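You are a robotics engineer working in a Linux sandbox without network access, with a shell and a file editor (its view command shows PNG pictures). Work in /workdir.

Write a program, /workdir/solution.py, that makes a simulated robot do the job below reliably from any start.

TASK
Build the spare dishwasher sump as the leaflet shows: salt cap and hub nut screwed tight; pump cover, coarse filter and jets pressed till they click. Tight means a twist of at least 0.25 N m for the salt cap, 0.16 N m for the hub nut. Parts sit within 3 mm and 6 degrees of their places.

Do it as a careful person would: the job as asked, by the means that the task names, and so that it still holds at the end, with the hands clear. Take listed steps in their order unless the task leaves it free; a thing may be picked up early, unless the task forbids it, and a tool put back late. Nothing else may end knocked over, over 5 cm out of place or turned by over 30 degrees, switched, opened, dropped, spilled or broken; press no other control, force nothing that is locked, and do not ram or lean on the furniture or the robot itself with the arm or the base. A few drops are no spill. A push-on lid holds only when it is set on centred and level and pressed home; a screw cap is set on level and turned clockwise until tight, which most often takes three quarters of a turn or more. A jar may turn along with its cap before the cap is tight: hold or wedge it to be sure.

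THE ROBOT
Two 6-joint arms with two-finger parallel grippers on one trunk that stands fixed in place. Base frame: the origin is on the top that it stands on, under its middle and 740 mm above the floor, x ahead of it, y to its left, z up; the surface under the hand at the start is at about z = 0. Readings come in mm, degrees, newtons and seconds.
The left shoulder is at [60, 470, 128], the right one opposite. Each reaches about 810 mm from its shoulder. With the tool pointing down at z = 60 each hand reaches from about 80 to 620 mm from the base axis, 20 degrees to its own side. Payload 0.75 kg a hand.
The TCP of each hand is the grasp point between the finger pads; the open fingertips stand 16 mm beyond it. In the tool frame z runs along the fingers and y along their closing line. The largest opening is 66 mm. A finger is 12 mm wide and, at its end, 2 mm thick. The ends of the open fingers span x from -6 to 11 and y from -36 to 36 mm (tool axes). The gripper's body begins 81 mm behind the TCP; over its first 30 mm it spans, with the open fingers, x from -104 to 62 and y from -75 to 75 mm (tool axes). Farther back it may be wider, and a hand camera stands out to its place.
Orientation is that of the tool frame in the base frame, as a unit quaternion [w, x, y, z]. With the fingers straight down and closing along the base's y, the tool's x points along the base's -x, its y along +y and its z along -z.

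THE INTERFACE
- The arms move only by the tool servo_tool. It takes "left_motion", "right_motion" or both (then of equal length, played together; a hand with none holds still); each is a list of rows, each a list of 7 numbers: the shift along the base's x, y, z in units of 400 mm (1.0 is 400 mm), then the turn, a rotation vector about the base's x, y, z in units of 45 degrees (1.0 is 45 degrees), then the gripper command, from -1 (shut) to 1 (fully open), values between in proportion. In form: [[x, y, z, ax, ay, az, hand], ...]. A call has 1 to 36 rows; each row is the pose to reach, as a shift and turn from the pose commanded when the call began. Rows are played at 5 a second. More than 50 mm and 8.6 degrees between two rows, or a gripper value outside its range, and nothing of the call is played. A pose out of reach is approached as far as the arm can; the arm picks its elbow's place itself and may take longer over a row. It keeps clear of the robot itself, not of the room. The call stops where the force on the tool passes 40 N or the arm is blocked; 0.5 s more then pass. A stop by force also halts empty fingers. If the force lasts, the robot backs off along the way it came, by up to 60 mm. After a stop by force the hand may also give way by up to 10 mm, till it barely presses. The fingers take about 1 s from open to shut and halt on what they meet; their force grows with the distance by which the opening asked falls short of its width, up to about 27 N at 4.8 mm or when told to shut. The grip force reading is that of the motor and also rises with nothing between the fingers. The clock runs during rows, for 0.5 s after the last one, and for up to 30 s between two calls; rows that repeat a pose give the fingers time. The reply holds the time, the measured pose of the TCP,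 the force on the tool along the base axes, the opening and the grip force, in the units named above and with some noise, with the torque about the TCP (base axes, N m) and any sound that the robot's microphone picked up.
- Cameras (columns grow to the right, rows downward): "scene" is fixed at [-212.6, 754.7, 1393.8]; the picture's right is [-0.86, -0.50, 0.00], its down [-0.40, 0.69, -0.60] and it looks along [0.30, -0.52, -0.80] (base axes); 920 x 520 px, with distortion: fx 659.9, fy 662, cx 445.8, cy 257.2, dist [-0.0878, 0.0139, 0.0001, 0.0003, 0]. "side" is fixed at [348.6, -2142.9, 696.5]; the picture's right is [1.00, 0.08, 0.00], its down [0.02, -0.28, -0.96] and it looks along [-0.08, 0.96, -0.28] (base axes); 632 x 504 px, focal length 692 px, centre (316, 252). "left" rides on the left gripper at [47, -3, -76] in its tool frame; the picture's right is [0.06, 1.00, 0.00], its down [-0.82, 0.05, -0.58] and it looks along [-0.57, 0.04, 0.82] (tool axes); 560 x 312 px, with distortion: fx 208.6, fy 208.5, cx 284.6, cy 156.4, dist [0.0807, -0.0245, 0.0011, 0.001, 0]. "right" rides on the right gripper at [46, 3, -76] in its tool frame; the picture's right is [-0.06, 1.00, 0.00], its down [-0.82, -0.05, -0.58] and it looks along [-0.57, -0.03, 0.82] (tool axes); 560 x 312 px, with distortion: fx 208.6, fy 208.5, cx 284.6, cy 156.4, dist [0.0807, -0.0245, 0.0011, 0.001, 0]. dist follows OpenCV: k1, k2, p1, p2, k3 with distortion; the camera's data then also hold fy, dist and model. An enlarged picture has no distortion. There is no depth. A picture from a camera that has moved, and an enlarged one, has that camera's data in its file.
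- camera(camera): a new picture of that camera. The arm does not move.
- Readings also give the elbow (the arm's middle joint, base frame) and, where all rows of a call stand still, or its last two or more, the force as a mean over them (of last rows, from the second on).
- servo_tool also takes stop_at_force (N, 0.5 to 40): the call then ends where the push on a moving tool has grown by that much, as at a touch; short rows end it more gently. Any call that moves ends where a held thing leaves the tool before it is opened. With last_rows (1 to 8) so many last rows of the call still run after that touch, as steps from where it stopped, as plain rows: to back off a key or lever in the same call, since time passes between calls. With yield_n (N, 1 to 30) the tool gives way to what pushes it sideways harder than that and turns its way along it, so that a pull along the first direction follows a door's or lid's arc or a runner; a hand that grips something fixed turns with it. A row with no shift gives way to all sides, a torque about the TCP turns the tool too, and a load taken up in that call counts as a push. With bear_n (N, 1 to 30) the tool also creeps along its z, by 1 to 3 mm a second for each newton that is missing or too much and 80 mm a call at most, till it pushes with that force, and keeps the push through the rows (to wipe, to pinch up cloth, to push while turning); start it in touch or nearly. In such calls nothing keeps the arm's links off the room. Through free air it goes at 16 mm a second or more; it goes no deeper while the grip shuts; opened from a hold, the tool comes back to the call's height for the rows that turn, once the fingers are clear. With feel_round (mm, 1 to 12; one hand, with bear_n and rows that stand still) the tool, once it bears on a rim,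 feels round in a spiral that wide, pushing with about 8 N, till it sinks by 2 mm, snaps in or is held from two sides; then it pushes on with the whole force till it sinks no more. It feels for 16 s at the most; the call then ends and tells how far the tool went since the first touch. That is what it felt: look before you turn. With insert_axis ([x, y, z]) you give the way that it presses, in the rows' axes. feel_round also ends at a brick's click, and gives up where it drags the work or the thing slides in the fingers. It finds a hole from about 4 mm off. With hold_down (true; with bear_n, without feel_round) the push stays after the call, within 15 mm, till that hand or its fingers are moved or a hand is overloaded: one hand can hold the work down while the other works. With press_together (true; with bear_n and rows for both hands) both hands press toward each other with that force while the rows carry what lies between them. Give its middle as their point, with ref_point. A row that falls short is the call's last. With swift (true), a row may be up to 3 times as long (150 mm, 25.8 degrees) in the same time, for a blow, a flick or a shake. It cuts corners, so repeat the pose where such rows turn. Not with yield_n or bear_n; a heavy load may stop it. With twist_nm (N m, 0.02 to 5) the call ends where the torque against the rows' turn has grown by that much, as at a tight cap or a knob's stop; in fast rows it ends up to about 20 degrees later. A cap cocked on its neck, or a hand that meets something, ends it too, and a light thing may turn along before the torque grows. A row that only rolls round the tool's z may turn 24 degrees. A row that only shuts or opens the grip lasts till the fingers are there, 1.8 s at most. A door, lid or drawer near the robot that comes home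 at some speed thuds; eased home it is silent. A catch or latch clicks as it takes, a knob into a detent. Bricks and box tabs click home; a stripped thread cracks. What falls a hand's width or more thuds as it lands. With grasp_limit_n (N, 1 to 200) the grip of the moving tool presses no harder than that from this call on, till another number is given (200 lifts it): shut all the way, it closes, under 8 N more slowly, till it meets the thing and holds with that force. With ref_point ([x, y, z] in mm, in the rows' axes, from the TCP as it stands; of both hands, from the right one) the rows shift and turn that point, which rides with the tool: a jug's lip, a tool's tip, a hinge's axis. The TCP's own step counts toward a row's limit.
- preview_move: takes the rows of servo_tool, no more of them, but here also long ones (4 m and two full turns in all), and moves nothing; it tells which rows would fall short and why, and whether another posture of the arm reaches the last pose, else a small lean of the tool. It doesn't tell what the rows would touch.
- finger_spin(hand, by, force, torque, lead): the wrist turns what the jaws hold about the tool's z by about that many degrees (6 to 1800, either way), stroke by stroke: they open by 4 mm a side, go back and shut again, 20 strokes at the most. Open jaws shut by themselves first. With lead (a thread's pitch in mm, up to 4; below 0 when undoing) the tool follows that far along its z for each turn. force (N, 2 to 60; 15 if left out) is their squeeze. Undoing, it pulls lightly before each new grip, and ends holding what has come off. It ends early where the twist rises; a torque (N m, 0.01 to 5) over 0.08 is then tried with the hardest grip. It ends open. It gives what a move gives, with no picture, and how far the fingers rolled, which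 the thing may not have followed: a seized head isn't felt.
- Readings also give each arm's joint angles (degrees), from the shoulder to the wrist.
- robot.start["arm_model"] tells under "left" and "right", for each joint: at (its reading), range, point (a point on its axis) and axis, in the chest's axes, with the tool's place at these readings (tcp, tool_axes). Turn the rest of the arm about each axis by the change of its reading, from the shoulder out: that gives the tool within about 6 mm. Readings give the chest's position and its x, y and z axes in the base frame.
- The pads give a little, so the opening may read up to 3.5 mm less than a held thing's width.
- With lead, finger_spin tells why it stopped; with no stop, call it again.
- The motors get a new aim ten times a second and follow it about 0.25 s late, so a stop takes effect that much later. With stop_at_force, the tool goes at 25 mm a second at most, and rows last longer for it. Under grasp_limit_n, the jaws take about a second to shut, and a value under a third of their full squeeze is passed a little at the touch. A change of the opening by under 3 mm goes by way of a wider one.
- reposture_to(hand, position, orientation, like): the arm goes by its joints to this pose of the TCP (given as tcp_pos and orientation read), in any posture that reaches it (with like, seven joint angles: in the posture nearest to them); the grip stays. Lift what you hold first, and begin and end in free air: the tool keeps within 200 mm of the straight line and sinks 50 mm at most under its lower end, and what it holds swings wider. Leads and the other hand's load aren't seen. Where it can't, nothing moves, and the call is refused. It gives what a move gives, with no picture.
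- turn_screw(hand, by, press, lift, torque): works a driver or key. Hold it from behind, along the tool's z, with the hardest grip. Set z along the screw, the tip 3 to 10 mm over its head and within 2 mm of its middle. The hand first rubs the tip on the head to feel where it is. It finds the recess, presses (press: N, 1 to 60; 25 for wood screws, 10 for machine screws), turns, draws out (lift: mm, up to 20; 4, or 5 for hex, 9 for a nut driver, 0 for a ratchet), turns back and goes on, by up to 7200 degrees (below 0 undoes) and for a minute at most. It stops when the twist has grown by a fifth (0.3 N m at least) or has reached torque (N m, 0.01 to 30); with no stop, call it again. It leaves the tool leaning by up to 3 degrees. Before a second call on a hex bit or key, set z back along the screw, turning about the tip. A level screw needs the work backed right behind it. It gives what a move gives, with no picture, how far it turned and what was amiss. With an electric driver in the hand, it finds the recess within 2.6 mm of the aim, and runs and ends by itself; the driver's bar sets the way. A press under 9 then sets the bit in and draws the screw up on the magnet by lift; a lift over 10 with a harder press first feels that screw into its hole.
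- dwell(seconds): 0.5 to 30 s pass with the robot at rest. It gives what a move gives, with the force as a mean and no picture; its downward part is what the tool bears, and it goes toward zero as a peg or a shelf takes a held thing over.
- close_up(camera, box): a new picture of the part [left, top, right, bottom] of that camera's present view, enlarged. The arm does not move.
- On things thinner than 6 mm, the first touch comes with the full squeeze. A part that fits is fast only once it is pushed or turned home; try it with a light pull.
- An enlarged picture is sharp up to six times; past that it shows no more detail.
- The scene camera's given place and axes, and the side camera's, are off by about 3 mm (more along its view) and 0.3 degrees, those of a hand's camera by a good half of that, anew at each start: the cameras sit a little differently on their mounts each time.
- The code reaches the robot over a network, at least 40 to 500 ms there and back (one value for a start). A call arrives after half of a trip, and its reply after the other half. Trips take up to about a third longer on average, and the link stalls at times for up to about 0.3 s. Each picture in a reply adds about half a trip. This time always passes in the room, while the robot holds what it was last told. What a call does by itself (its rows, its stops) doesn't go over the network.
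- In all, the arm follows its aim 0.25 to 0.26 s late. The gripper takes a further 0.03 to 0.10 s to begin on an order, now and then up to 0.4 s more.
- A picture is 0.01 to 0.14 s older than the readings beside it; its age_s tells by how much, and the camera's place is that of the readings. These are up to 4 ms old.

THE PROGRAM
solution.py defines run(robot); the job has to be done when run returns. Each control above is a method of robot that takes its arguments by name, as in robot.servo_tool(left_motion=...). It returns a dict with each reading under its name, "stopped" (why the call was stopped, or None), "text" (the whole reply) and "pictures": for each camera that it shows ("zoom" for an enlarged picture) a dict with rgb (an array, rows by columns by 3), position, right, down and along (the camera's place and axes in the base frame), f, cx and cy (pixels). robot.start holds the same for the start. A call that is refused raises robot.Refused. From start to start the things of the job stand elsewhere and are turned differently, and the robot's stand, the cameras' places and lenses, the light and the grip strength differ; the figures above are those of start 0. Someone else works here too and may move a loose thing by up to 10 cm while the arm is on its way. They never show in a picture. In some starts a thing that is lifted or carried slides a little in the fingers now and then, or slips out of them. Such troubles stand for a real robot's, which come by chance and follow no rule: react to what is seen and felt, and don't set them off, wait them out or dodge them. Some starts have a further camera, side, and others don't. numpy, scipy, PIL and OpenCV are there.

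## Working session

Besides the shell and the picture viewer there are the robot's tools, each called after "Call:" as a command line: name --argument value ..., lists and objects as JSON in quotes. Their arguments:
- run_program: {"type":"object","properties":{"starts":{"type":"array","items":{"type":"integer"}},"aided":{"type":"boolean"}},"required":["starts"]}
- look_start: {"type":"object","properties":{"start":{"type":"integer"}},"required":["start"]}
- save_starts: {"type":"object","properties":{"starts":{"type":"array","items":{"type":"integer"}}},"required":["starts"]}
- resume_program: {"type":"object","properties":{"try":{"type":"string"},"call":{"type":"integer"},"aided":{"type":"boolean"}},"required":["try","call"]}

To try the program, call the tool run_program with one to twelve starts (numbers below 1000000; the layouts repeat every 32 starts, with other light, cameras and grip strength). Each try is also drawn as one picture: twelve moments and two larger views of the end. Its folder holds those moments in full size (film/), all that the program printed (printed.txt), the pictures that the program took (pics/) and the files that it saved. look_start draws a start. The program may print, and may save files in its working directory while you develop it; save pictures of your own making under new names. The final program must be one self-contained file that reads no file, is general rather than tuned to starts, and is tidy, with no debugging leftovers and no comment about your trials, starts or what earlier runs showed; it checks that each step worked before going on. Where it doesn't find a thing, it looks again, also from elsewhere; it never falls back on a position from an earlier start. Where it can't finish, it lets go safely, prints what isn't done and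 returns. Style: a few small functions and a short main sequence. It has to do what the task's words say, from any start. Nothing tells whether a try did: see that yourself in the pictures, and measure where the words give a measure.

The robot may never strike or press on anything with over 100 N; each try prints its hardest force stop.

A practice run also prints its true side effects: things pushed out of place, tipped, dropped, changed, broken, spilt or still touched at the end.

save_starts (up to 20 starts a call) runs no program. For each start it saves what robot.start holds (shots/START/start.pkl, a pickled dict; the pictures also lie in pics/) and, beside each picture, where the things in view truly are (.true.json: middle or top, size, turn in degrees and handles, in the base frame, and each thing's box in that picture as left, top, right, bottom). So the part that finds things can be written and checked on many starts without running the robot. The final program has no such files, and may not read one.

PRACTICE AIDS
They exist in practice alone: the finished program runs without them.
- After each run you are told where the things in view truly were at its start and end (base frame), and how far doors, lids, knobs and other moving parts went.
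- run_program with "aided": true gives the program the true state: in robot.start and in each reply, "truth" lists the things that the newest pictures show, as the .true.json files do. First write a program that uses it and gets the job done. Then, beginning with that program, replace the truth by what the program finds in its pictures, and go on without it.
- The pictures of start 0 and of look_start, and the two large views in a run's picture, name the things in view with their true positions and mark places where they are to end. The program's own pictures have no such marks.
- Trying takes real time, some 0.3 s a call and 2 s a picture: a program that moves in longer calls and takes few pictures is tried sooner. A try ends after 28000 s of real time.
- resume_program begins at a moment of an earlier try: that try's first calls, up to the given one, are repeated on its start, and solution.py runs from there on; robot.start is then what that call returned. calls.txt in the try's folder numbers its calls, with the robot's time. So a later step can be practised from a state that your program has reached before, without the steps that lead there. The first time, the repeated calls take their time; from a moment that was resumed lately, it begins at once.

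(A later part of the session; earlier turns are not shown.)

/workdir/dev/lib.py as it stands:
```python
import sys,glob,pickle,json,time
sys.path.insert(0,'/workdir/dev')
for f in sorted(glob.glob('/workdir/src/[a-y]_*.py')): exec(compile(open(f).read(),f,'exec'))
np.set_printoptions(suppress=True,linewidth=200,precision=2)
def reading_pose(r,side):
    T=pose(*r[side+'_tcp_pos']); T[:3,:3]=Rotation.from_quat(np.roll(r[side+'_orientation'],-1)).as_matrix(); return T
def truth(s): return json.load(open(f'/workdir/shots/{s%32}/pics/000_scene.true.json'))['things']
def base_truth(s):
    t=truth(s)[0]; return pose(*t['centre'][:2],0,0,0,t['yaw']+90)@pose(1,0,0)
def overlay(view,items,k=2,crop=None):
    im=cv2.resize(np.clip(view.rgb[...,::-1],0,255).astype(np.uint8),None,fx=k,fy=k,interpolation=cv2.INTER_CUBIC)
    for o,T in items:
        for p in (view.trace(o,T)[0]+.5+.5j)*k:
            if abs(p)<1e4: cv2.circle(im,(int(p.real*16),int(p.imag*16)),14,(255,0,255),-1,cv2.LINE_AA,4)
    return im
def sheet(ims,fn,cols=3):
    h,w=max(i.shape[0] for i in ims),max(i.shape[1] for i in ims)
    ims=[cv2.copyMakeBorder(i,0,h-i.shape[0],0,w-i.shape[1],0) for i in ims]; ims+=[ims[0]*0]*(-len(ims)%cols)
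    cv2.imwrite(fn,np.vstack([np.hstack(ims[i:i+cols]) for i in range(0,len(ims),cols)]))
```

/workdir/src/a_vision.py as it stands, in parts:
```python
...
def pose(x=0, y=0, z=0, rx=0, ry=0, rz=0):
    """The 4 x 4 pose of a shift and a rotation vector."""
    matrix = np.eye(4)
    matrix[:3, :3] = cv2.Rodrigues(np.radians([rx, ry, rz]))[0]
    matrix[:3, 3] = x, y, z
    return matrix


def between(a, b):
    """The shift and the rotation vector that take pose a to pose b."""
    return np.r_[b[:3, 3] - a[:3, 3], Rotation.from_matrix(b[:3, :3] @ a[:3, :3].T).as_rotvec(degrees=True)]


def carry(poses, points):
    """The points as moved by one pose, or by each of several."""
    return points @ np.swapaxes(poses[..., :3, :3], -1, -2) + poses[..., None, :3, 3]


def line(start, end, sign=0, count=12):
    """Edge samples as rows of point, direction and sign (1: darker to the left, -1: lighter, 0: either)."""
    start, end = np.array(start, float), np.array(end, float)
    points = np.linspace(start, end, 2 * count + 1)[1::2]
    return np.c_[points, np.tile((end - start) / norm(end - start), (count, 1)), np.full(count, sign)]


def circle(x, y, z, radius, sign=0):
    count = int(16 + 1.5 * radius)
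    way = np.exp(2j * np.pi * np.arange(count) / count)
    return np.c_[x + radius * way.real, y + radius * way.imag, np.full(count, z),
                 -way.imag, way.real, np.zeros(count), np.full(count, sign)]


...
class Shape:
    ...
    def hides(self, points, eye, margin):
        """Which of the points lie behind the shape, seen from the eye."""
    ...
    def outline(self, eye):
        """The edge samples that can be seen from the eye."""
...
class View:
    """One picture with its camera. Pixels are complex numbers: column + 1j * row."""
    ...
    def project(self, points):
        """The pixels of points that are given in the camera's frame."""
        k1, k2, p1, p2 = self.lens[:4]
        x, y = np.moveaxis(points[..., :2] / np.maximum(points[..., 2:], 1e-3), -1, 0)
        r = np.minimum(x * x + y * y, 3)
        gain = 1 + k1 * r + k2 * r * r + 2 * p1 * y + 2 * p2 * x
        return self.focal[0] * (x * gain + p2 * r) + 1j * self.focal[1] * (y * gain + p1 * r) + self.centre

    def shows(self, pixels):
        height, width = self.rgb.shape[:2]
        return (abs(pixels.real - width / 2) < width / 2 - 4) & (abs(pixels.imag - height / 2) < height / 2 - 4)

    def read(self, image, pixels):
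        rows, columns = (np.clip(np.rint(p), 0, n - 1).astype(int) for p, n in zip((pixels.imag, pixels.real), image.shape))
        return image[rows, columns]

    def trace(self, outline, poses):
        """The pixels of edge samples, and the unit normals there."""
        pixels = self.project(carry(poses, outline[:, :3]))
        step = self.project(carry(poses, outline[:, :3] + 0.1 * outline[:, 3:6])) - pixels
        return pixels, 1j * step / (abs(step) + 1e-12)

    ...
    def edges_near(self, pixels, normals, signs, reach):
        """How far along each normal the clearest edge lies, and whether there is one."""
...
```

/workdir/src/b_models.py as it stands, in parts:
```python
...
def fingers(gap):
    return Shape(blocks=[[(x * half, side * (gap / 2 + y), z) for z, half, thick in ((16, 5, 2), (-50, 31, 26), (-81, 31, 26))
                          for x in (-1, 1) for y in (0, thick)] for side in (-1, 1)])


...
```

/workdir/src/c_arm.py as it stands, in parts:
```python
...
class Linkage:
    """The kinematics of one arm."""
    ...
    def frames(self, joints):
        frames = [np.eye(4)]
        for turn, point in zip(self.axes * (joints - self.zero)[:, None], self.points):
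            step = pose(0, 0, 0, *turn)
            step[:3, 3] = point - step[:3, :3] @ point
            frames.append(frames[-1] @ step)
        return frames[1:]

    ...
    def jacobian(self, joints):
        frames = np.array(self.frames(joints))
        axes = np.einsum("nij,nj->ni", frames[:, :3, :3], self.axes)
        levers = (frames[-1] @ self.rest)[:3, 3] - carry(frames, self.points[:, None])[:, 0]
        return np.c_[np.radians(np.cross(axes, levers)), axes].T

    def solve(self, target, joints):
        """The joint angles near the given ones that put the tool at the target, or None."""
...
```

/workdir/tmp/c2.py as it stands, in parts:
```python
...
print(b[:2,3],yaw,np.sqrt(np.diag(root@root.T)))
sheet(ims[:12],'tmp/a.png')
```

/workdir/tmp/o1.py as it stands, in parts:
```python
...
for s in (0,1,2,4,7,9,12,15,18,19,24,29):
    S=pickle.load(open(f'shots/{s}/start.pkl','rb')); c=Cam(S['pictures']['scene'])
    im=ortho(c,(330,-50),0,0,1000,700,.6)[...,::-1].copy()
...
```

```bash
cd /workdir; cat > tmp/c3.py <<'E'
import sys; sys.path.insert(0,'dev')
from lib import *
out={}
for st in (12,1):
  S,L=pickle.load(open(f'runs/008_start{st}/log.pkl','rb')); b=base_truth(st)
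  for side,ids in(('right',[1,2,10,11,15,21,12,13,3,16,17,18,4,5,6,7,8,9,14,19,20,22]),('left',[24,25,28,29,26,27,30,23,31])):
    mean=np.zeros(18); root=np.diag([4,4,3,.2,.2,.5,1.2,.4,.4,3.5,3.5,3.5,2,2,2,.2,.2,.2]); Q=np.r_[[.1]*3,[0]*3,.03,.03,.03,.06,.06,.06,[0]*6]
    K=Linkage(S,side); mount=inv(reading_pose(S,side))@View(S['pictures'][side]).pose; F=fingers(66); rec=[]
    for i in ids:
        l=L[i]; v=View(l['r']['pictures'][side]); q=K.solve(v.pose@inv(mount),np.array(l['r'][side+'_joint angles'])[K.used])
        root=np.linalg.cholesky(root@root.T+np.diag(Q**2))
        def place(z):
            x=mean+root@z; return inv(pose(*x[:6])@K.tool(q+x[6:12])@pose(*x[12:])@mount)@b
        def outl(z,place=place):
            T=place(z); rows=SHAPES['base'].outline(inv(T)[:3,3]); return rows[~F.hides(carry(mount@T,rows[:,:3]),mount[:3,3],4)&v.shows(v.trace(rows,T)[0])]
        z,r,sc=fit(v,outl,place,18); T=place(z); mean,root=mean+root@z,root@r
        sd=np.array([1.5,1.5,1.5,.6,.6,.6]); p2=lambda z:pose(*(sd*z))@T
        z,r,sc=fit(v,lambda z:outl(z,p2),p2,6)
        if sc>.5: rec.append((q,p2(z),sd[:,None]*r,np.array(l['r'][side+'_force']),i))
    out[st,side]=(S['arm_model'],S['chest position'],mount,b,rec,mean); print(st,side,len(rec),mean)
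pickle.dump(out,open('tmp/c3.pkl','wb'))
E
python tmp/c3.py; cat > tmp/c4.py <<'E'
import sys; sys.path.insert(0,'dev')
from lib import *
from scipy.optimize import least_squares
D=pickle.load(open('tmp/c3.pkl','rb'))
for (st,side),(M,ch,mount,b,rec,m0) in D.items():
    K=Linkage({'arm_model':M,'chest position':ch},side); print(st,side)
    for name,w,lk,sag,hy in (('plain',0,0,0,0),('world',1,0,0,0),('links',0,1,0,0),('sag',0,0,1,0),('hyst',0,0,0,1),('world+hyst',1,0,0,1),('all',1,1,1,1)):
        sd=np.r_[np.array([4,4,3,.3,.3,.5])*(w or .1),1.2,.6,.6,3.5,3.5,3.5,2,2,2,.2,.2,.2,[3*lk]*3,[1*sag]*2,[.1*hy]*6]
        def res(z):
            x=sd*z; R=[]
            for q,T,r,F,i in rec:
                fr=K.frames(q); P=np.array([carry(f,p[None])[0] for f,p in zip(fr,K.points)]); J=K.jacobian(q)
                dq=x[6:12].copy(); dq[1]+=x[21]*(norm((P[4]-P[1])[:2])/400-1); dq[2]+=x[22]*(norm((P[4]-P[2])[:2])/300-1); dq+=x[23:29]*(J[:3].T@F)/10
                tool=K.tool(q+dq); u=lambda a:a/norm(a); tool=pose(*(x[18]*u(P[2]-P[1])+x[19]*u(P[4]-P[2])+x[20]*tool[:3,2]))@tool
                E=inv(pose(*x[:6])@tool@pose(*x[12:18])@mount)@b@inv(T); e=between(np.eye(4),E)
                R.append(np.linalg.solve(np.linalg.cholesky(r@r.T+np.diag([.1,.1,.1,.03,.03,.03])**2),e))
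            return np.r_[np.ravel(R),z]
        s=least_squares(res,np.zeros(len(sd)),loss='soft_l1',f_scale=2); x=s.x*sd
        print('  %-10s chi2 %.0f /%d'%(name,2*s.cost,6*len(rec)),x[:6],x[6:12],x[12:15],x[18:][sd[18:]>0])
E
python tmp/c4.py | cut -c1-220
```

```text
12 right 22 [-3.81  0.66  1.26  0.07  0.12 -0.33  0.86  0.13 -0.18 -1.73 -1.53 -0.24  0.61 -0.94 -0.37  0.1   0.12 -0.  ]
12 left 9 [ 0.25  1.38  2.77  0.14 -0.18  0.14 -0.74  0.17  0.3   2.23 -0.05 -1.94  0.11 -0.58 -1.14 -0.02  0.07  0.01]
1 right 22 [ 3.75  0.3   2.91  0.07 -0.01  0.32 -0.87  0.23 -0.    0.81  2.18 -1.91 -0.08 -2.23 -1.69 -0.17  0.04 -0.  ]
1 left 9 [ 1.71  3.91  1.63  0.2  -0.08  0.03 -1.03  0.18  0.28  3.21  0.49 -6.22  0.24  0.03 -0.57 -0.05  0.13  0.02]
12 right
  plain      chi2 161 /132 [-3.56  0.28  0.02  0.04  0.08 -0.29] [ 0.89  0.07 -0.13 -1.66 -1.61 -0.21] [ 0.48 -0.85 -1.01] []
  world      chi2 101 /132 [-3.89  0.44  0.86  0.03  0.2  -0.31] [ 0.89  0.04 -0.14 -1.69 -1.62 -0.22] [ 0.57 -0.91 -0.51] []
  links      chi2 155 /132 [-3.11  0.08 -0.    0.05  0.07 -0.38] [ 0.97  0.09 -0.17 -1.66 -1.57 -0.21] [ 0.46 -0.86 -0.11] [ 0.64  0.09 -0.25]
  sag        chi2 161 /132 [-3.55  0.25  0.02  0.04  0.08 -0.3 ] [ 0.89  0.09 -0.14 -1.66 -1.62 -0.22] [ 0.48 -0.86 -1.09] [-0.02  0.02]
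  hyst       chi2 160 /132 [-3.49  0.25  0.02  0.04  0.08 -0.3 ] [ 0.89  0.08 -0.13 -1.66 -1.61 -0.21] [ 0.48 -0.84 -1.  ] [-0.01 -0.    0.    0.01 -0.    0.  ]
  world+hyst chi2 100 /132 [-3.89  0.41  0.83  0.02  0.2  -0.31] [ 0.89  0.04 -0.14 -1.69 -1.62 -0.22] [ 0.57 -0.91 -0.52] [-0.01 -0.    0.    0.01 -0.    0.  ]
  all        chi2 94 /132 [-4.03  0.01  0.01  0.04  0.18 -0.33] [ 0.91  0.1  -0.22 -1.69 -1.58 -0.22] [ 0.52 -0.89 -0.23] [ 0.68  0.06 -0.51 -0.03  0.04  0.   -0.    0.   -0.01 -0.    0.  ]
12 left
  plain      chi2 55 /54 [-0.06  0.8   0.09  0.02 -0.06  0.02] [-0.79  0.23  0.2   2.19  0.16 -1.88] [ 0.45 -0.7  -4.56] []
  world      chi2 32 /54 [ 0.52  1.4   2.65  0.11 -0.22  0.08] [-0.74  0.22  0.26  2.23  0.03 -1.89] [ 0.23 -0.57 -1.27] []
  links      chi2 50 /54 [ 0.01  0.52  0.05  0.02 -0.05  0.01] [-0.79  0.25  0.27  2.19  0.03 -1.88] [ 0.35 -0.71 -1.54] [-0.25 -0.55 -3.83]
  sag        chi2 49 /54 [-0.03  0.59  0.07  0.02 -0.04  0.01] [-0.78  0.08  0.28  2.16  0.15 -1.87] [ 0.39 -0.72 -4.22] [ 0.15 -1.21]
  hyst       chi2 53 /54 [-0.12  0.7   0.09  0.02 -0.06  0.03] [-0.77  0.24  0.24  2.16  0.12 -1.89] [ 0.48 -0.66 -4.86] [ 0.02  0.   -0.01 -0.01  0.01  0.  ]
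  world+hyst chi2 30 /54 [ 0.57  1.48  2.6   0.12 -0.23  0.07] [-0.72  0.21  0.29  2.23  0.01 -1.89] [ 0.22 -0.54 -1.32] [ 0.04  0.    0.   -0.04 -0.    0.  ]
  all        chi2 28 /54 [ 0.31  2.08  1.49  0.12 -0.26  0.11] [-0.7   0.4   0.18  2.23 -0.02 -1.9 ] [ 0.18 -0.5  -0.81] [ 0.76 -0.21 -1.86 -0.14 -0.65  0.03 -0.    0.   -0.03 -0.    0.  ]
1 right
  plain      chi2 125 /132 [2.3  0.12 0.02 0.01 0.02 0.41] [-0.98  0.23  0.06  0.84  2.07 -1.94] [-0.17 -2.52 -4.53] []
  world      chi2 80 /132 [3.64 0.3  2.03 0.04 0.03 0.31] [-0.83  0.21  0.09  0.83  2.08 -1.9 ] [-0.11 -2.47 -2.7 ] []
  links      chi2 119 /132 [ 2.65 -0.04 -0.    0.01  0.01  0.34] [-0.92  0.25  0.02  0.84  2.1  -1.94] [-0.19 -2.53 -1.2 ] [ 0.54  0.07 -2.86]
  sag        chi2 123 /132 [2.39 0.04 0.04 0.   0.01 0.36] [-0.96  0.3   0.01  0.85  2.05 -1.97] [-0.18 -2.54 -4.74] [-0.08  0.05]
  hyst       chi2 124 /132 [2.31 0.11 0.02 0.01 0.01 0.4 ] [-0.98  0.24  0.05  0.85  2.07 -1.95] [-0.17 -2.52 -4.56] [ 0.01 -0.    0.   -0.03 -0.    0.  ]
  world+hyst chi2 79 /132 [3.66 0.28 2.1  0.05 0.02 0.31] [-0.83  0.23  0.08  0.84  2.08 -1.9 ] [-0.11 -2.45 -2.71] [ 0.01 -0.   -0.   -0.04  0.    0.  ]
  all        chi2 71 /132 [3.65 0.02 0.32 0.06 0.02 0.31] [-0.81  0.31 -0.08  0.84  2.15 -1.88] [-0.15 -2.37 -1.12] [ 0.59 -0.57 -2.66 -0.09 -0.25  0.01 -0.   -0.   -0.03  0.    0.  ]
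1 left
  plain      chi2 68 /54 [ 0.48  3.03  0.06  0.02 -0.02 -0.04] [-1.13  0.28  0.15  3.19  0.6  -6.24] [ 0.21  0.1  -2.8 ] []
  world      chi2 29 /54 [ 1.77  4.12  0.7   0.25 -0.03  0.  ] [-1.02  0.08  0.19  3.25  0.56 -6.2 ] [ 0.18  0.02 -0.36] []
  links      chi2 66 /54 [ 0.47  3.16  0.03  0.01 -0.02 -0.04] [-1.12  0.3   0.16  3.19  0.55 -6.23] [ 0.17  0.09 -0.9 ] [ 0.25 -0.21 -2.1 ]
  sag        chi2 64 /54 [ 0.46  2.83  0.06  0.01 -0.01 -0.04] [-1.12  0.23  0.19  3.15  0.58 -6.24] [ 0.23  0.13 -2.81] [ 0.06 -1.2 ]
  hyst       chi2 61 /54 [ 0.32  2.84  0.06  0.01 -0.02 -0.02] [-1.11  0.33  0.16  3.13  0.58 -6.25] [ 0.19  0.18 -3.15] [-0.02  0.01 -0.01  0.    0.02 -0.  ]
  world+hyst chi2 26 /54 [ 1.75  4.11  1.05  0.19 -0.04  0.  ] [-1.01  0.14  0.16  3.22  0.59 -6.19] [ 0.01 -0.05 -0.37] [-0.04  0.   -0.    0.02  0.    0.  ]
  all        chi2 19 /54 [ 1.54  5.39  0.6   0.2  -0.05  0.04] [-0.95  0.26  0.01  3.22  0.64 -6.17] [-0.11 -0.09  0.03] [ 1.49 -0.13  0.06 -0.08 -0.03 -0.04  0.   -0.   -0.01  0.    0.  ]
```

```bash
cd /workdir; cat > tmp/f2.py <<'E'
import sys; sys.path.insert(0,'dev')
from lib import *
from scipy.optimize import least_squares
G=np.array([16,-4.5,.21,5,0,0,.38,2,.4,0.])  # tipz, xfar, slope, xnear, dy, lean, nearslope, t0, tslope
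def fe(g,gap):
    E=[]
    for k in(1,-1):
        y=k*(gap/2+g[4])
        E+=[line((g[3],y,g[0]),(g[1],y,g[0]),k,8),line((g[1],y,g[0]),(g[1]-g[2]*40,y+k*g[5]*40,g[0]-40),k,24),line((g[3]+g[6]*22,y+k*(g[7]+g[8]*22),g[0]-22),(g[3],y+k*g[7],g[0]),k,14)]
    return np.vstack(E)
V=[]
for s in range(32):
    S=pickle.load(open(f'shots/{s}/start.pkl','rb'))
    for side in('left','right'):
        v=View(S['pictures'][side]); V.append(dict(v=v,m=inv(reading_pose(S,side))@v.pose,gap=66,side=side))
sd=np.array([2,2,2,.2,.2,.2])
for it in range(3):
    for w in V:
        pl=lambda z:inv(pose(*(sd*z))@w['m']); o=fe(G,66)
        w['z'],_,w['sc']=fit(w['v'],lambda z:o,pl,6); px,n=w['v'].trace(o,pl(w['z'])); off,f=w['v'].edges_near(px,n,o[:,6],4-it); w.update(q=px+n*off,n=n,f=f)
    def res(x):
        g=G+np.r_[x[:9],0]*[1,1,.1,1,0,.1,.1,0,.1,0]; o=fe(g,66)
        return np.concatenate([np.r_[((w['v'].project(carry(inv(pose(*(sd*z))@w['m']),o[:,:3]))-w['q'])*w['n'].conj()).real*w['f']/.5,z] for w,z in zip(V,x[9:].reshape(-1,6))]+[x[:9]*.1])
    from scipy.sparse import block_diag,hstack,vstack
    n=len(o)+6; sp=vstack([hstack([np.ones((64*n,9)),block_diag([np.ones((n,6))]*64)]),hstack([np.eye(9),np.zeros((9,384))])])
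    r=least_squares(res,np.r_[np.zeros(9),np.ravel([w['z'] for w in V])],jac_sparsity=sp,loss='soft_l1',max_nfev=30)
    G=G+np.r_[r.x[:9],0]*[1,1,.1,1,0,.1,.1,0,.1,0]; Z=r.x[9:].reshape(-1,6)*sd
    print(G.round(3).tolist(),np.median(abs(r.fun)),Z[::2].mean(0),Z[1::2].mean(0),Z.std(0),np.percentile([w['sc'] for w in V],[0,10,50]))
for i in (24,25,2,3): print(Z[i])
sheet([overlay(w['v'],[(fe(G,66),inv(pose(*z)@w['m']))],3)[150:800,400:1300] for w,z in list(zip(V,Z))[24:28]],'tmp/a.png',2)
E
python tmp/f2.py
```

```text
Traceback (most recent call last):
  File "/workdir/tmp/f2.py", line 25, in <module>
    n=len(o)+6; sp=vstack([hstack([np.ones((64*n,9)),block_diag([np.ones((n,6))]*64)]),hstack([np.eye(9),np.zeros((9,384))])])
                                                                                       ~~~~~~^^^^^^^^^^^^^^^^^^^^^^^^^^^^^^^
ValueError: could not broadcast input array from shape (9,9) into shape (9,)
```

View /workdir/tmp/a.png

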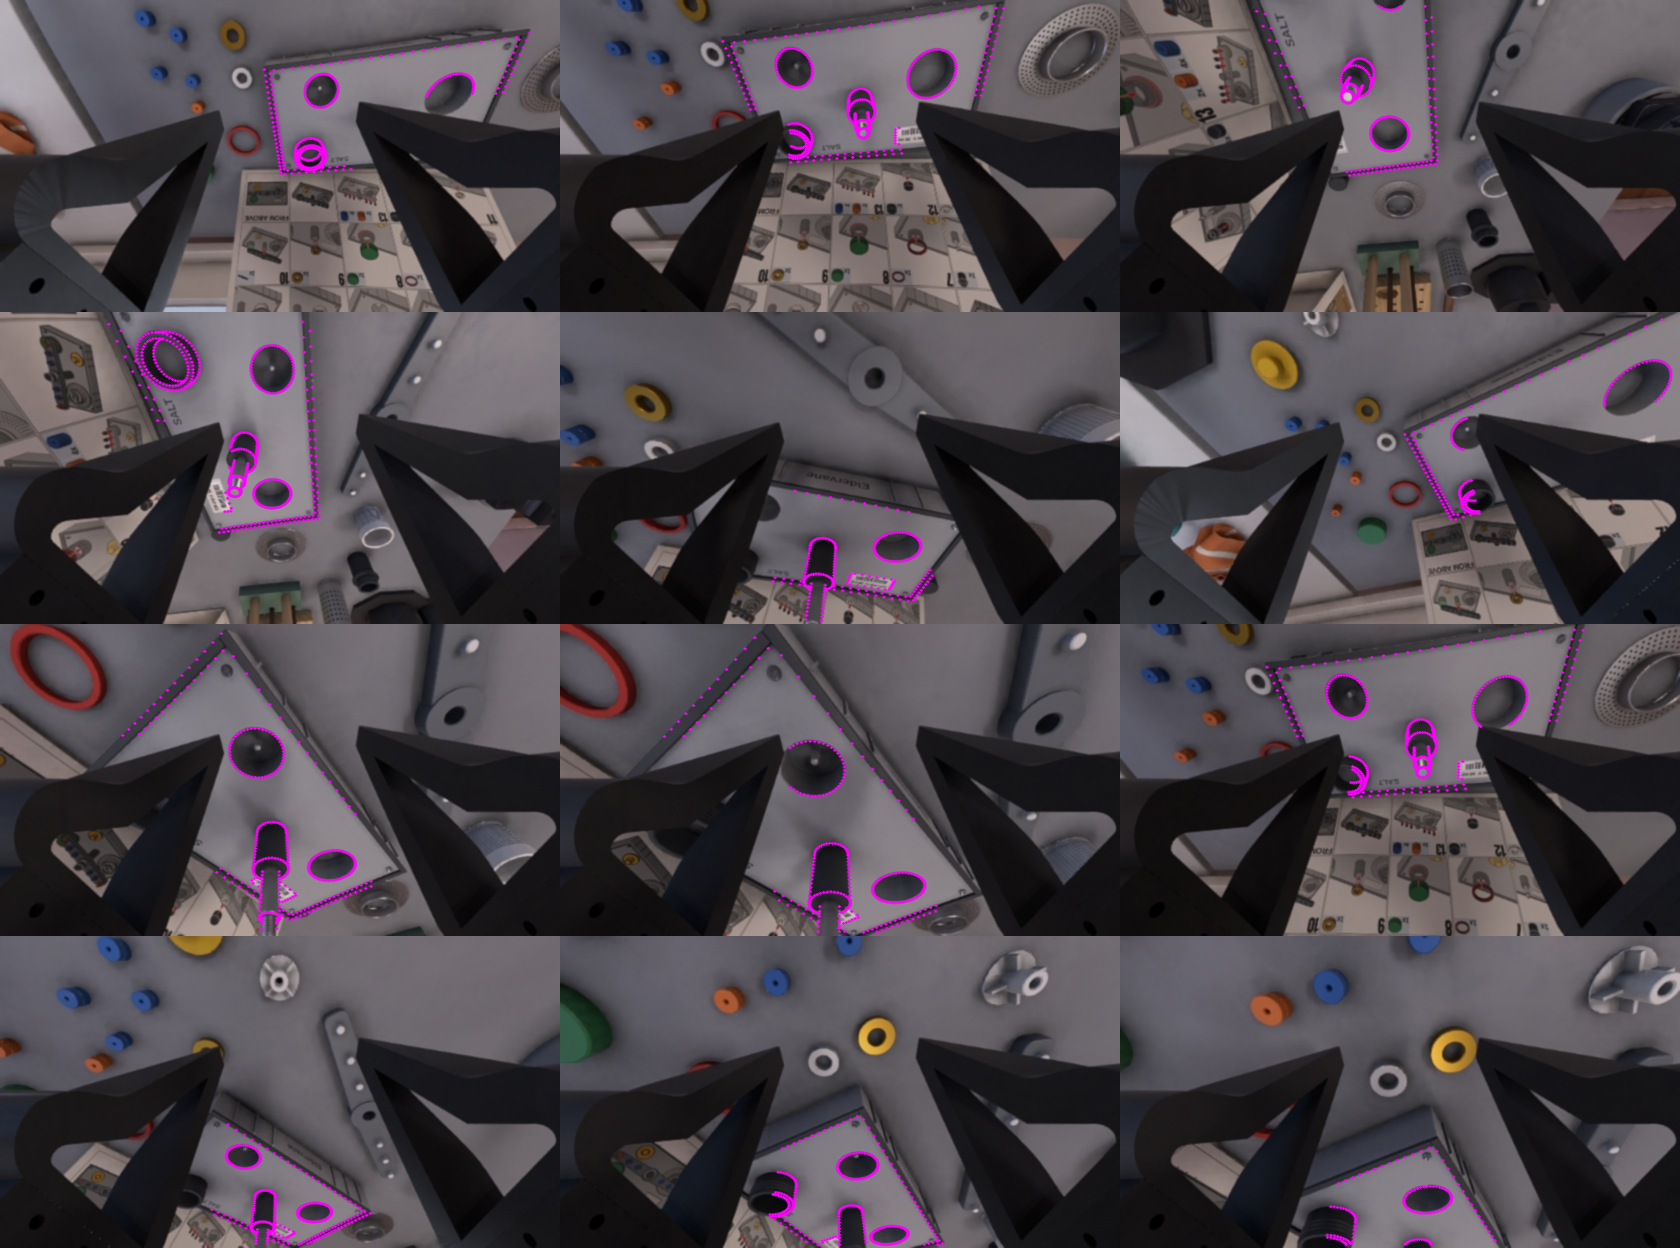

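```bash
cd /workdir; sed -i 's/hstack(\[np.eye(9),np.zeros((9,384))\])/__import__("scipy").sparse.csr_matrix(np.eye(9,393))/' tmp/f2.py; python tmp/f2.py && python -c "
import cv2; i=cv2.imread('tmp/a.png'); cv2.imwrite('tmp/a.png',i[:650])"
```

```text
[15.741, -1.603, 0.262, 7.794, 0.0, 0.046, 0.434, 2.0, -2.616, 0.0] 0.18497736050702396 [-0.05  0.15  0.13  0.06  0.   -0.08] [-0.07 -0.29 -0.09 -0.02 -0.    0.06] [1.47 1.04 1.84 0.11 0.11 0.16] [0.57 0.64 0.68]
[15.517, -1.67, 0.289, 7.864, 0.0, 0.061, 0.437, 2.0, -2.802, 0.0] 0.11646058031905338 [ 0.08  0.13  0.86  0.04 -0.01 -0.08] [-0.15 -0.29 -0.65 -0.01  0.01 -0.  ] [1.52 1.03 2.94 0.11 0.11 0.42] [0.42 0.51 0.61]
[15.448, -1.702, 0.303, 7.874, 0.0, 0.069, 0.437, 2.0, -3.086, 0.0] 0.07183782602971465 [ 0.07  0.13  0.77  0.01 -0.01 -0.06] [-0.14 -0.28 -0.47  0.    0.   -0.01] [1.52 1.02 2.86 0.07 0.07 0.18] [0.49 0.52 0.6 ]
[ 2.29 -0.08  4.17  0.07  0.05  0.02]
[ 1.04 -1.39 -1.43  0.04  0.05 -0.01]
[1.3  1.85 4.19 0.   0.04 0.08]
[ 0.22 -1.63 -3.58 -0.08  0.04  0.04]
```

View /workdir/tmp/a.png

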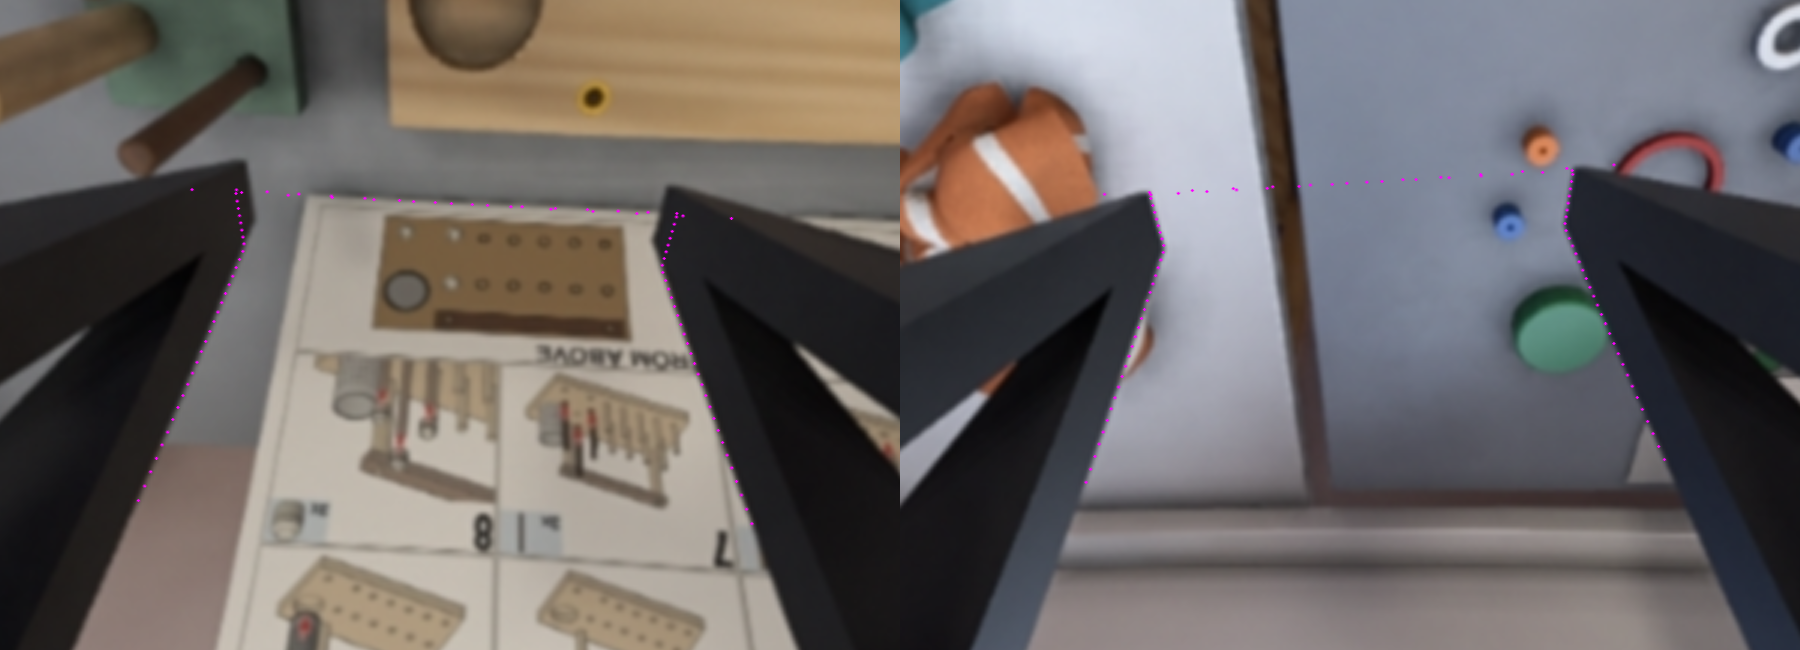

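```bash
cd /workdir; sed -i 's/^G=np.array(.*/G=np.array([15.7,-1.7,.21,7.8,0,0,.25,1.5,.42,0.])/; s/\[1,1,.1,1,0,.1,.1,0,.1,0\]/[1,1,.1,1,0,0,0,1,.1,0]/g; s/range(3)/range(4)/; s/4-it/max(2,6-2*it)/' tmp/f2.py; python tmp/f2.py && python -c "
import cv2; i=cv2.imread('tmp/a.png'); cv2.imwrite('tmp/a.png',i[:650])"
```

```text
[15.906, -1.627, 0.169, 8.44, 0.0, 0.0, 0.25, 0.927, 0.212, 0.0] 0.21714576183502718 [-0.05  0.24  0.12  0.23  0.01 -0.02] [-0.08 -0.36 -0.11 -0.14 -0.01  0.03] [1.5  1.03 1.84 0.23 0.14 0.11] [0.69 0.77 0.82]
[15.866, -1.631, 0.17, 8.532, 0.0, 0.0, 0.25, 0.709, 0.255, 0.0] 0.20274855909156697 [-0.04  0.23  0.08  0.21  0.01 -0.04] [-0.07 -0.35 -0.12 -0.14 -0.02  0.04] [1.5  1.03 1.86 0.22 0.1  0.11] [0.71 0.79 0.87]
[15.862, -1.615, 0.17, 8.628, 0.0, 0.0, 0.25, 0.349, 0.258, 0.0] 0.12656382953703388 [-0.03  0.22  0.08  0.18  0.   -0.06] [-0.07 -0.35 -0.1  -0.14 -0.01  0.04] [1.5  1.03 1.84 0.2  0.09 0.11] [0.71 0.8  0.87]
[15.86, -1.615, 0.17, 8.622, 0.0, 0.0, 0.25, 0.311, 0.262, 0.0] 0.12598450673398592 [-0.03  0.22  0.09  0.18  0.   -0.06] [-0.07 -0.35 -0.11 -0.14 -0.01  0.04] [1.5  1.03 1.84 0.2  0.09 0.11] [0.71 0.8  0.87]
[ 1.17 -0.05 -2.22  0.28 -0.03 -0.07]
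[ 1.05 -1.44 -0.98 -0.    0.03  0.03]
[ 0.75  1.88  0.79  0.17  0.07 -0.03]
[ 0.31 -1.63 -3.16 -0.11 -0.04  0.13]
```

View /workdir/tmp/a.png

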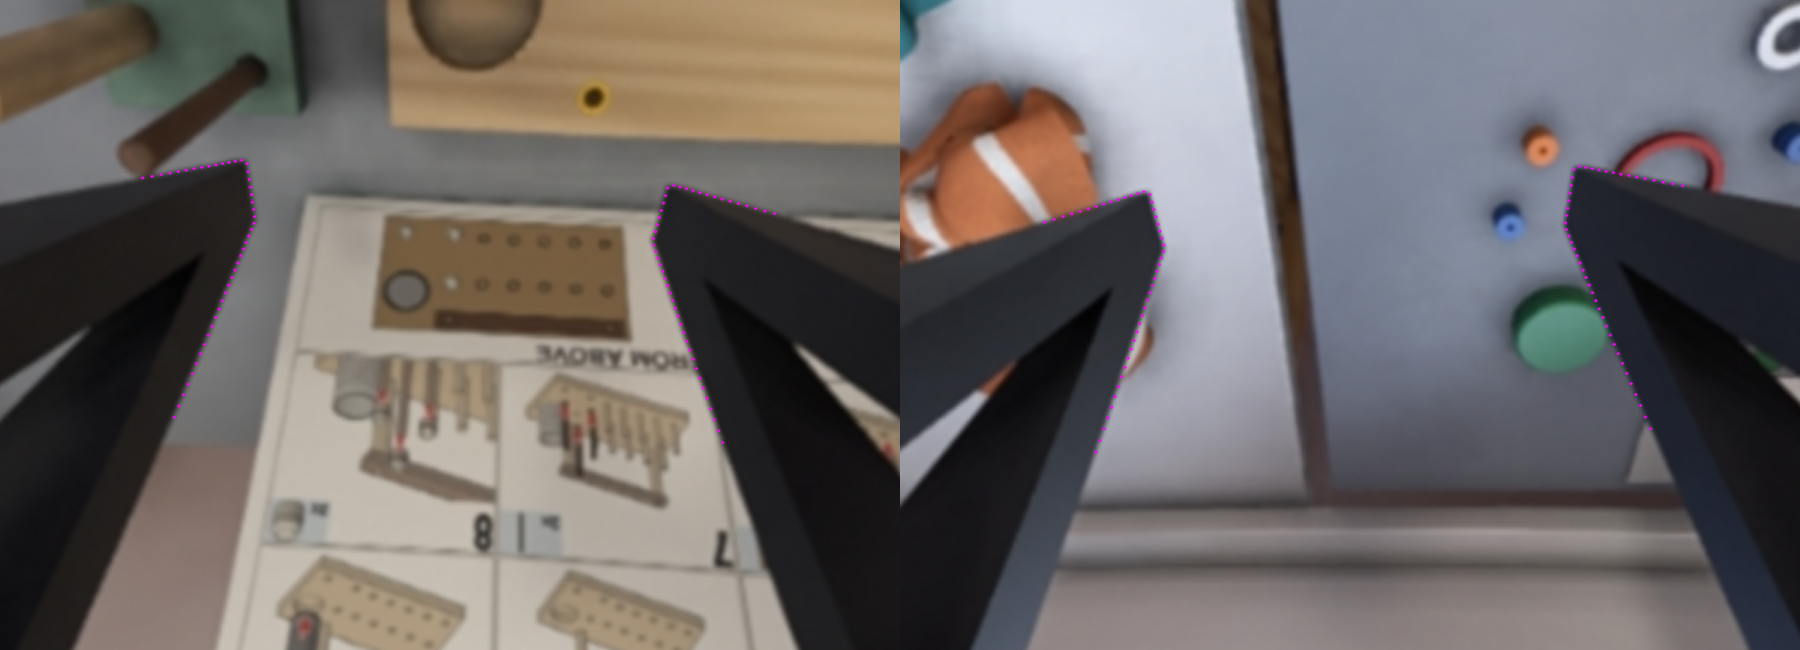

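```bash
cd /workdir
cat > tmp/col.py <<'E'
import sys; sys.path.insert(0,'dev')
from lib import *
from collections import defaultdict
PR={'pump impeller':(5.5,28),'pump cover':(19,11),'fine filter':(24,50),'flat sieve':(42,1.5),'coarse filter':(18,64),'salt seal':(25.5,8),'salt cap':(14,20),'thrust ring':(12,9),'spray arm':(15,17),'hub washer':(11,8),'hub nut':(8,20),'blue jet':(4.5,16),'orange jet':(4.5,16)}
D=defaultdict(list); TB=[]
def do(v,T,cam,free):
    g=np.array([(x,y,0) for x in range(100,480,10) for y in range(-440,240,10)]); px=v.project(carry(inv(cam),g)); tb=np.median(v.read(v.rgb,px[v.shows(px)]),0); TB.append(tb)
    for t in T:
        n=t['name']
        if n not in PR: continue
        sh=SHAPES['jet' if 'jet' in n else n]; P=inv(cam)@pose(*t['centre'][:2],0,0,0,t['yaw']+90)
        if not v.shows(v.project(P[:3,3][None]))[0]: continue
        o=sh.outline(inv(P)[:3,3]); pl=lambda z:P@pose(*(z*free)); z,_,sc=fit(v,lambda z:o,pl,2)
        if sc<.3: D[n+' miss'].append([sc]*5); continue
        c=np.median(v.read(v.rgb,v.project(carry(pl(z),circle(0,0,PR[n][1],PR[n][0])[:,:3]))),0)
        loc=np.median(v.read(v.rgb,v.project(carry(pl(z),circle(0,0,0,sh.high[0]+15)[:,:3]))),0)
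        h,s,val=cv2.cvtColor((c/tb).astype(np.float32)[None,None],cv2.COLOR_RGB2HSV)[0,0]; D[n].append([(h+60)%360-60,s,val,c.sum()/loc.sum(),sc])
for s in range(32):
    S=pickle.load(open(f'shots/{s}/start.pkl','rb')); v=View(S['pictures']['scene']); do(v,truth(s),v.pose,4)
for k in sorted(D): a=np.array(D[k]); print('%-18s'%k,len(a),*[np.percentile(a[:,i],[0,10,90,100]) for i in range(5)])
print(np.percentile(TB,[0,50,100],axis=0))
E
python tmp/col.py
```

```text
blue jet           126 [206.13 214.77 220.15 223.47] [0.43 0.51 0.6  0.68] [0.52 0.67 1.43 1.63] [0.37 0.46 0.9  0.94] [0.33 0.41 0.55 0.7 ]
blue jet miss      2 [0.07 0.1  0.28 0.3 ] [0.07 0.1  0.28 0.3 ] [0.07 0.1  0.28 0.3 ] [0.07 0.1  0.28 0.3 ] [0.07 0.1  0.28 0.3 ]
coarse filter      31 [-27.68 -15.14 237.03 290.79] [0.   0.01 0.05 0.1 ] [0.42 0.49 0.6  0.91] [0.52 0.57 0.69 1.01] [0.36 0.51 0.61 0.65]
coarse filter miss 1 [0.1 0.1 0.1 0.1] [0.1 0.1 0.1 0.1] [0.1 0.1 0.1 0.1] [0.1 0.1 0.1 0.1] [0.1 0.1 0.1 0.1]
fine filter        31 [ 6.68 32.75 41.93 46.72] [0.02 0.05 0.12 0.14] [1.02 1.25 1.55 1.64] [1.15 1.26 1.68 1.74] [0.47 0.55 0.7  0.75]
fine filter miss   1 [0.15 0.15 0.15 0.15] [0.15 0.15 0.15 0.15] [0.15 0.15 0.15 0.15] [0.15 0.15 0.15 0.15] [0.15 0.15 0.15 0.15]
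flat sieve         31 [-14.75  12.21 231.66 248.3 ] [0.01 0.03 0.16 0.21] [0.78 0.9  1.37 1.44] [0.7  0.9  1.27 1.42] [0.46 0.48 0.76 0.84]
flat sieve miss    1 [0.27 0.27 0.27 0.27] [0.27 0.27 0.27 0.27] [0.27 0.27 0.27 0.27] [0.27 0.27 0.27 0.27] [0.27 0.27 0.27 0.27]
hub nut            32 [-18.54  25.47 245.27 274.53] [0.   0.01 0.05 0.07] [0.45 0.54 0.63 0.65] [0.48 0.58 0.67 0.73] [0.56 0.64 0.78 0.82]
hub washer         31 [ 32.82  38.92 191.16 206.5 ] [0.01 0.02 0.05 0.07] [1.21 1.45 1.75 1.92] [1.25 1.37 1.66 1.78] [0.43 0.57 0.82 0.94]
hub washer miss    1 [0.28 0.28 0.28 0.28] [0.28 0.28 0.28 0.28] [0.28 0.28 0.28 0.28] [0.28 0.28 0.28 0.28] [0.28 0.28 0.28 0.28]
pump cover         32 [42.01 42.81 46.26 47.67] [0.66 0.68 0.74 0.75] [1.4  1.47 1.7  1.77] [0.94 0.97 1.05 1.08] [0.62 0.71 0.78 0.79]
pump impeller      31 [ 34.94  40.4  201.6  290.28] [0.   0.01 0.06 0.07] [1.34 1.4  1.64 1.73] [1.26 1.3  1.47 1.59] [0.31 0.33 0.55 0.6 ]
pump impeller miss 1 [0.24 0.24 0.24 0.24] [0.24 0.24 0.24 0.24] [0.24 0.24 0.24 0.24] [0.24 0.24 0.24 0.24] [0.24 0.24 0.24 0.24]
salt cap           30 [140.78 142.2  148.29 150.39] [0.46 0.48 0.56 0.57] [0.86 0.91 1.19 1.3 ] [0.77 0.8  0.88 0.91] [0.49 0.7  0.84 0.86]
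salt cap miss      2 [0.16 0.17 0.23 0.24] [0.16 0.17 0.23 0.24] [0.16 0.17 0.23 0.24] [0.16 0.17 0.23 0.24] [0.16 0.17 0.23 0.24]
salt seal          32 [-8.41 -3.32  0.4   1.88] [0.35 0.43 0.52 0.57] [0.77 0.89 1.06 1.14] [0.53 0.63 0.73 0.76] [0.64 0.72 0.87 0.91]
spray arm          32 [168.11 193.13 214.9  224.6 ] [0.01 0.02 0.09 0.11] [0.88 0.89 0.99 1.02] [1.   1.   1.08 1.15] [0.36 0.45 0.57 0.6 ]
thrust ring        31 [37.41 40.07 44.92 46.95] [0.38 0.45 0.61 0.67] [0.7  0.76 1.33 1.67] [0.55 0.58 0.95 1.08] [0.36 0.57 0.76 0.9 ]
thrust ring miss   1 [0.29 0.29 0.29 0.29] [0.29 0.29 0.29 0.29] [0.29 0.29 0.29 0.29] [0.29 0.29 0.29 0.29] [0.29 0.29 0.29 0.29]
[[100.97 102.74 109.03]
 [121.44 120.52 131.  ]
 [151.91 152.05 165.44]]
```

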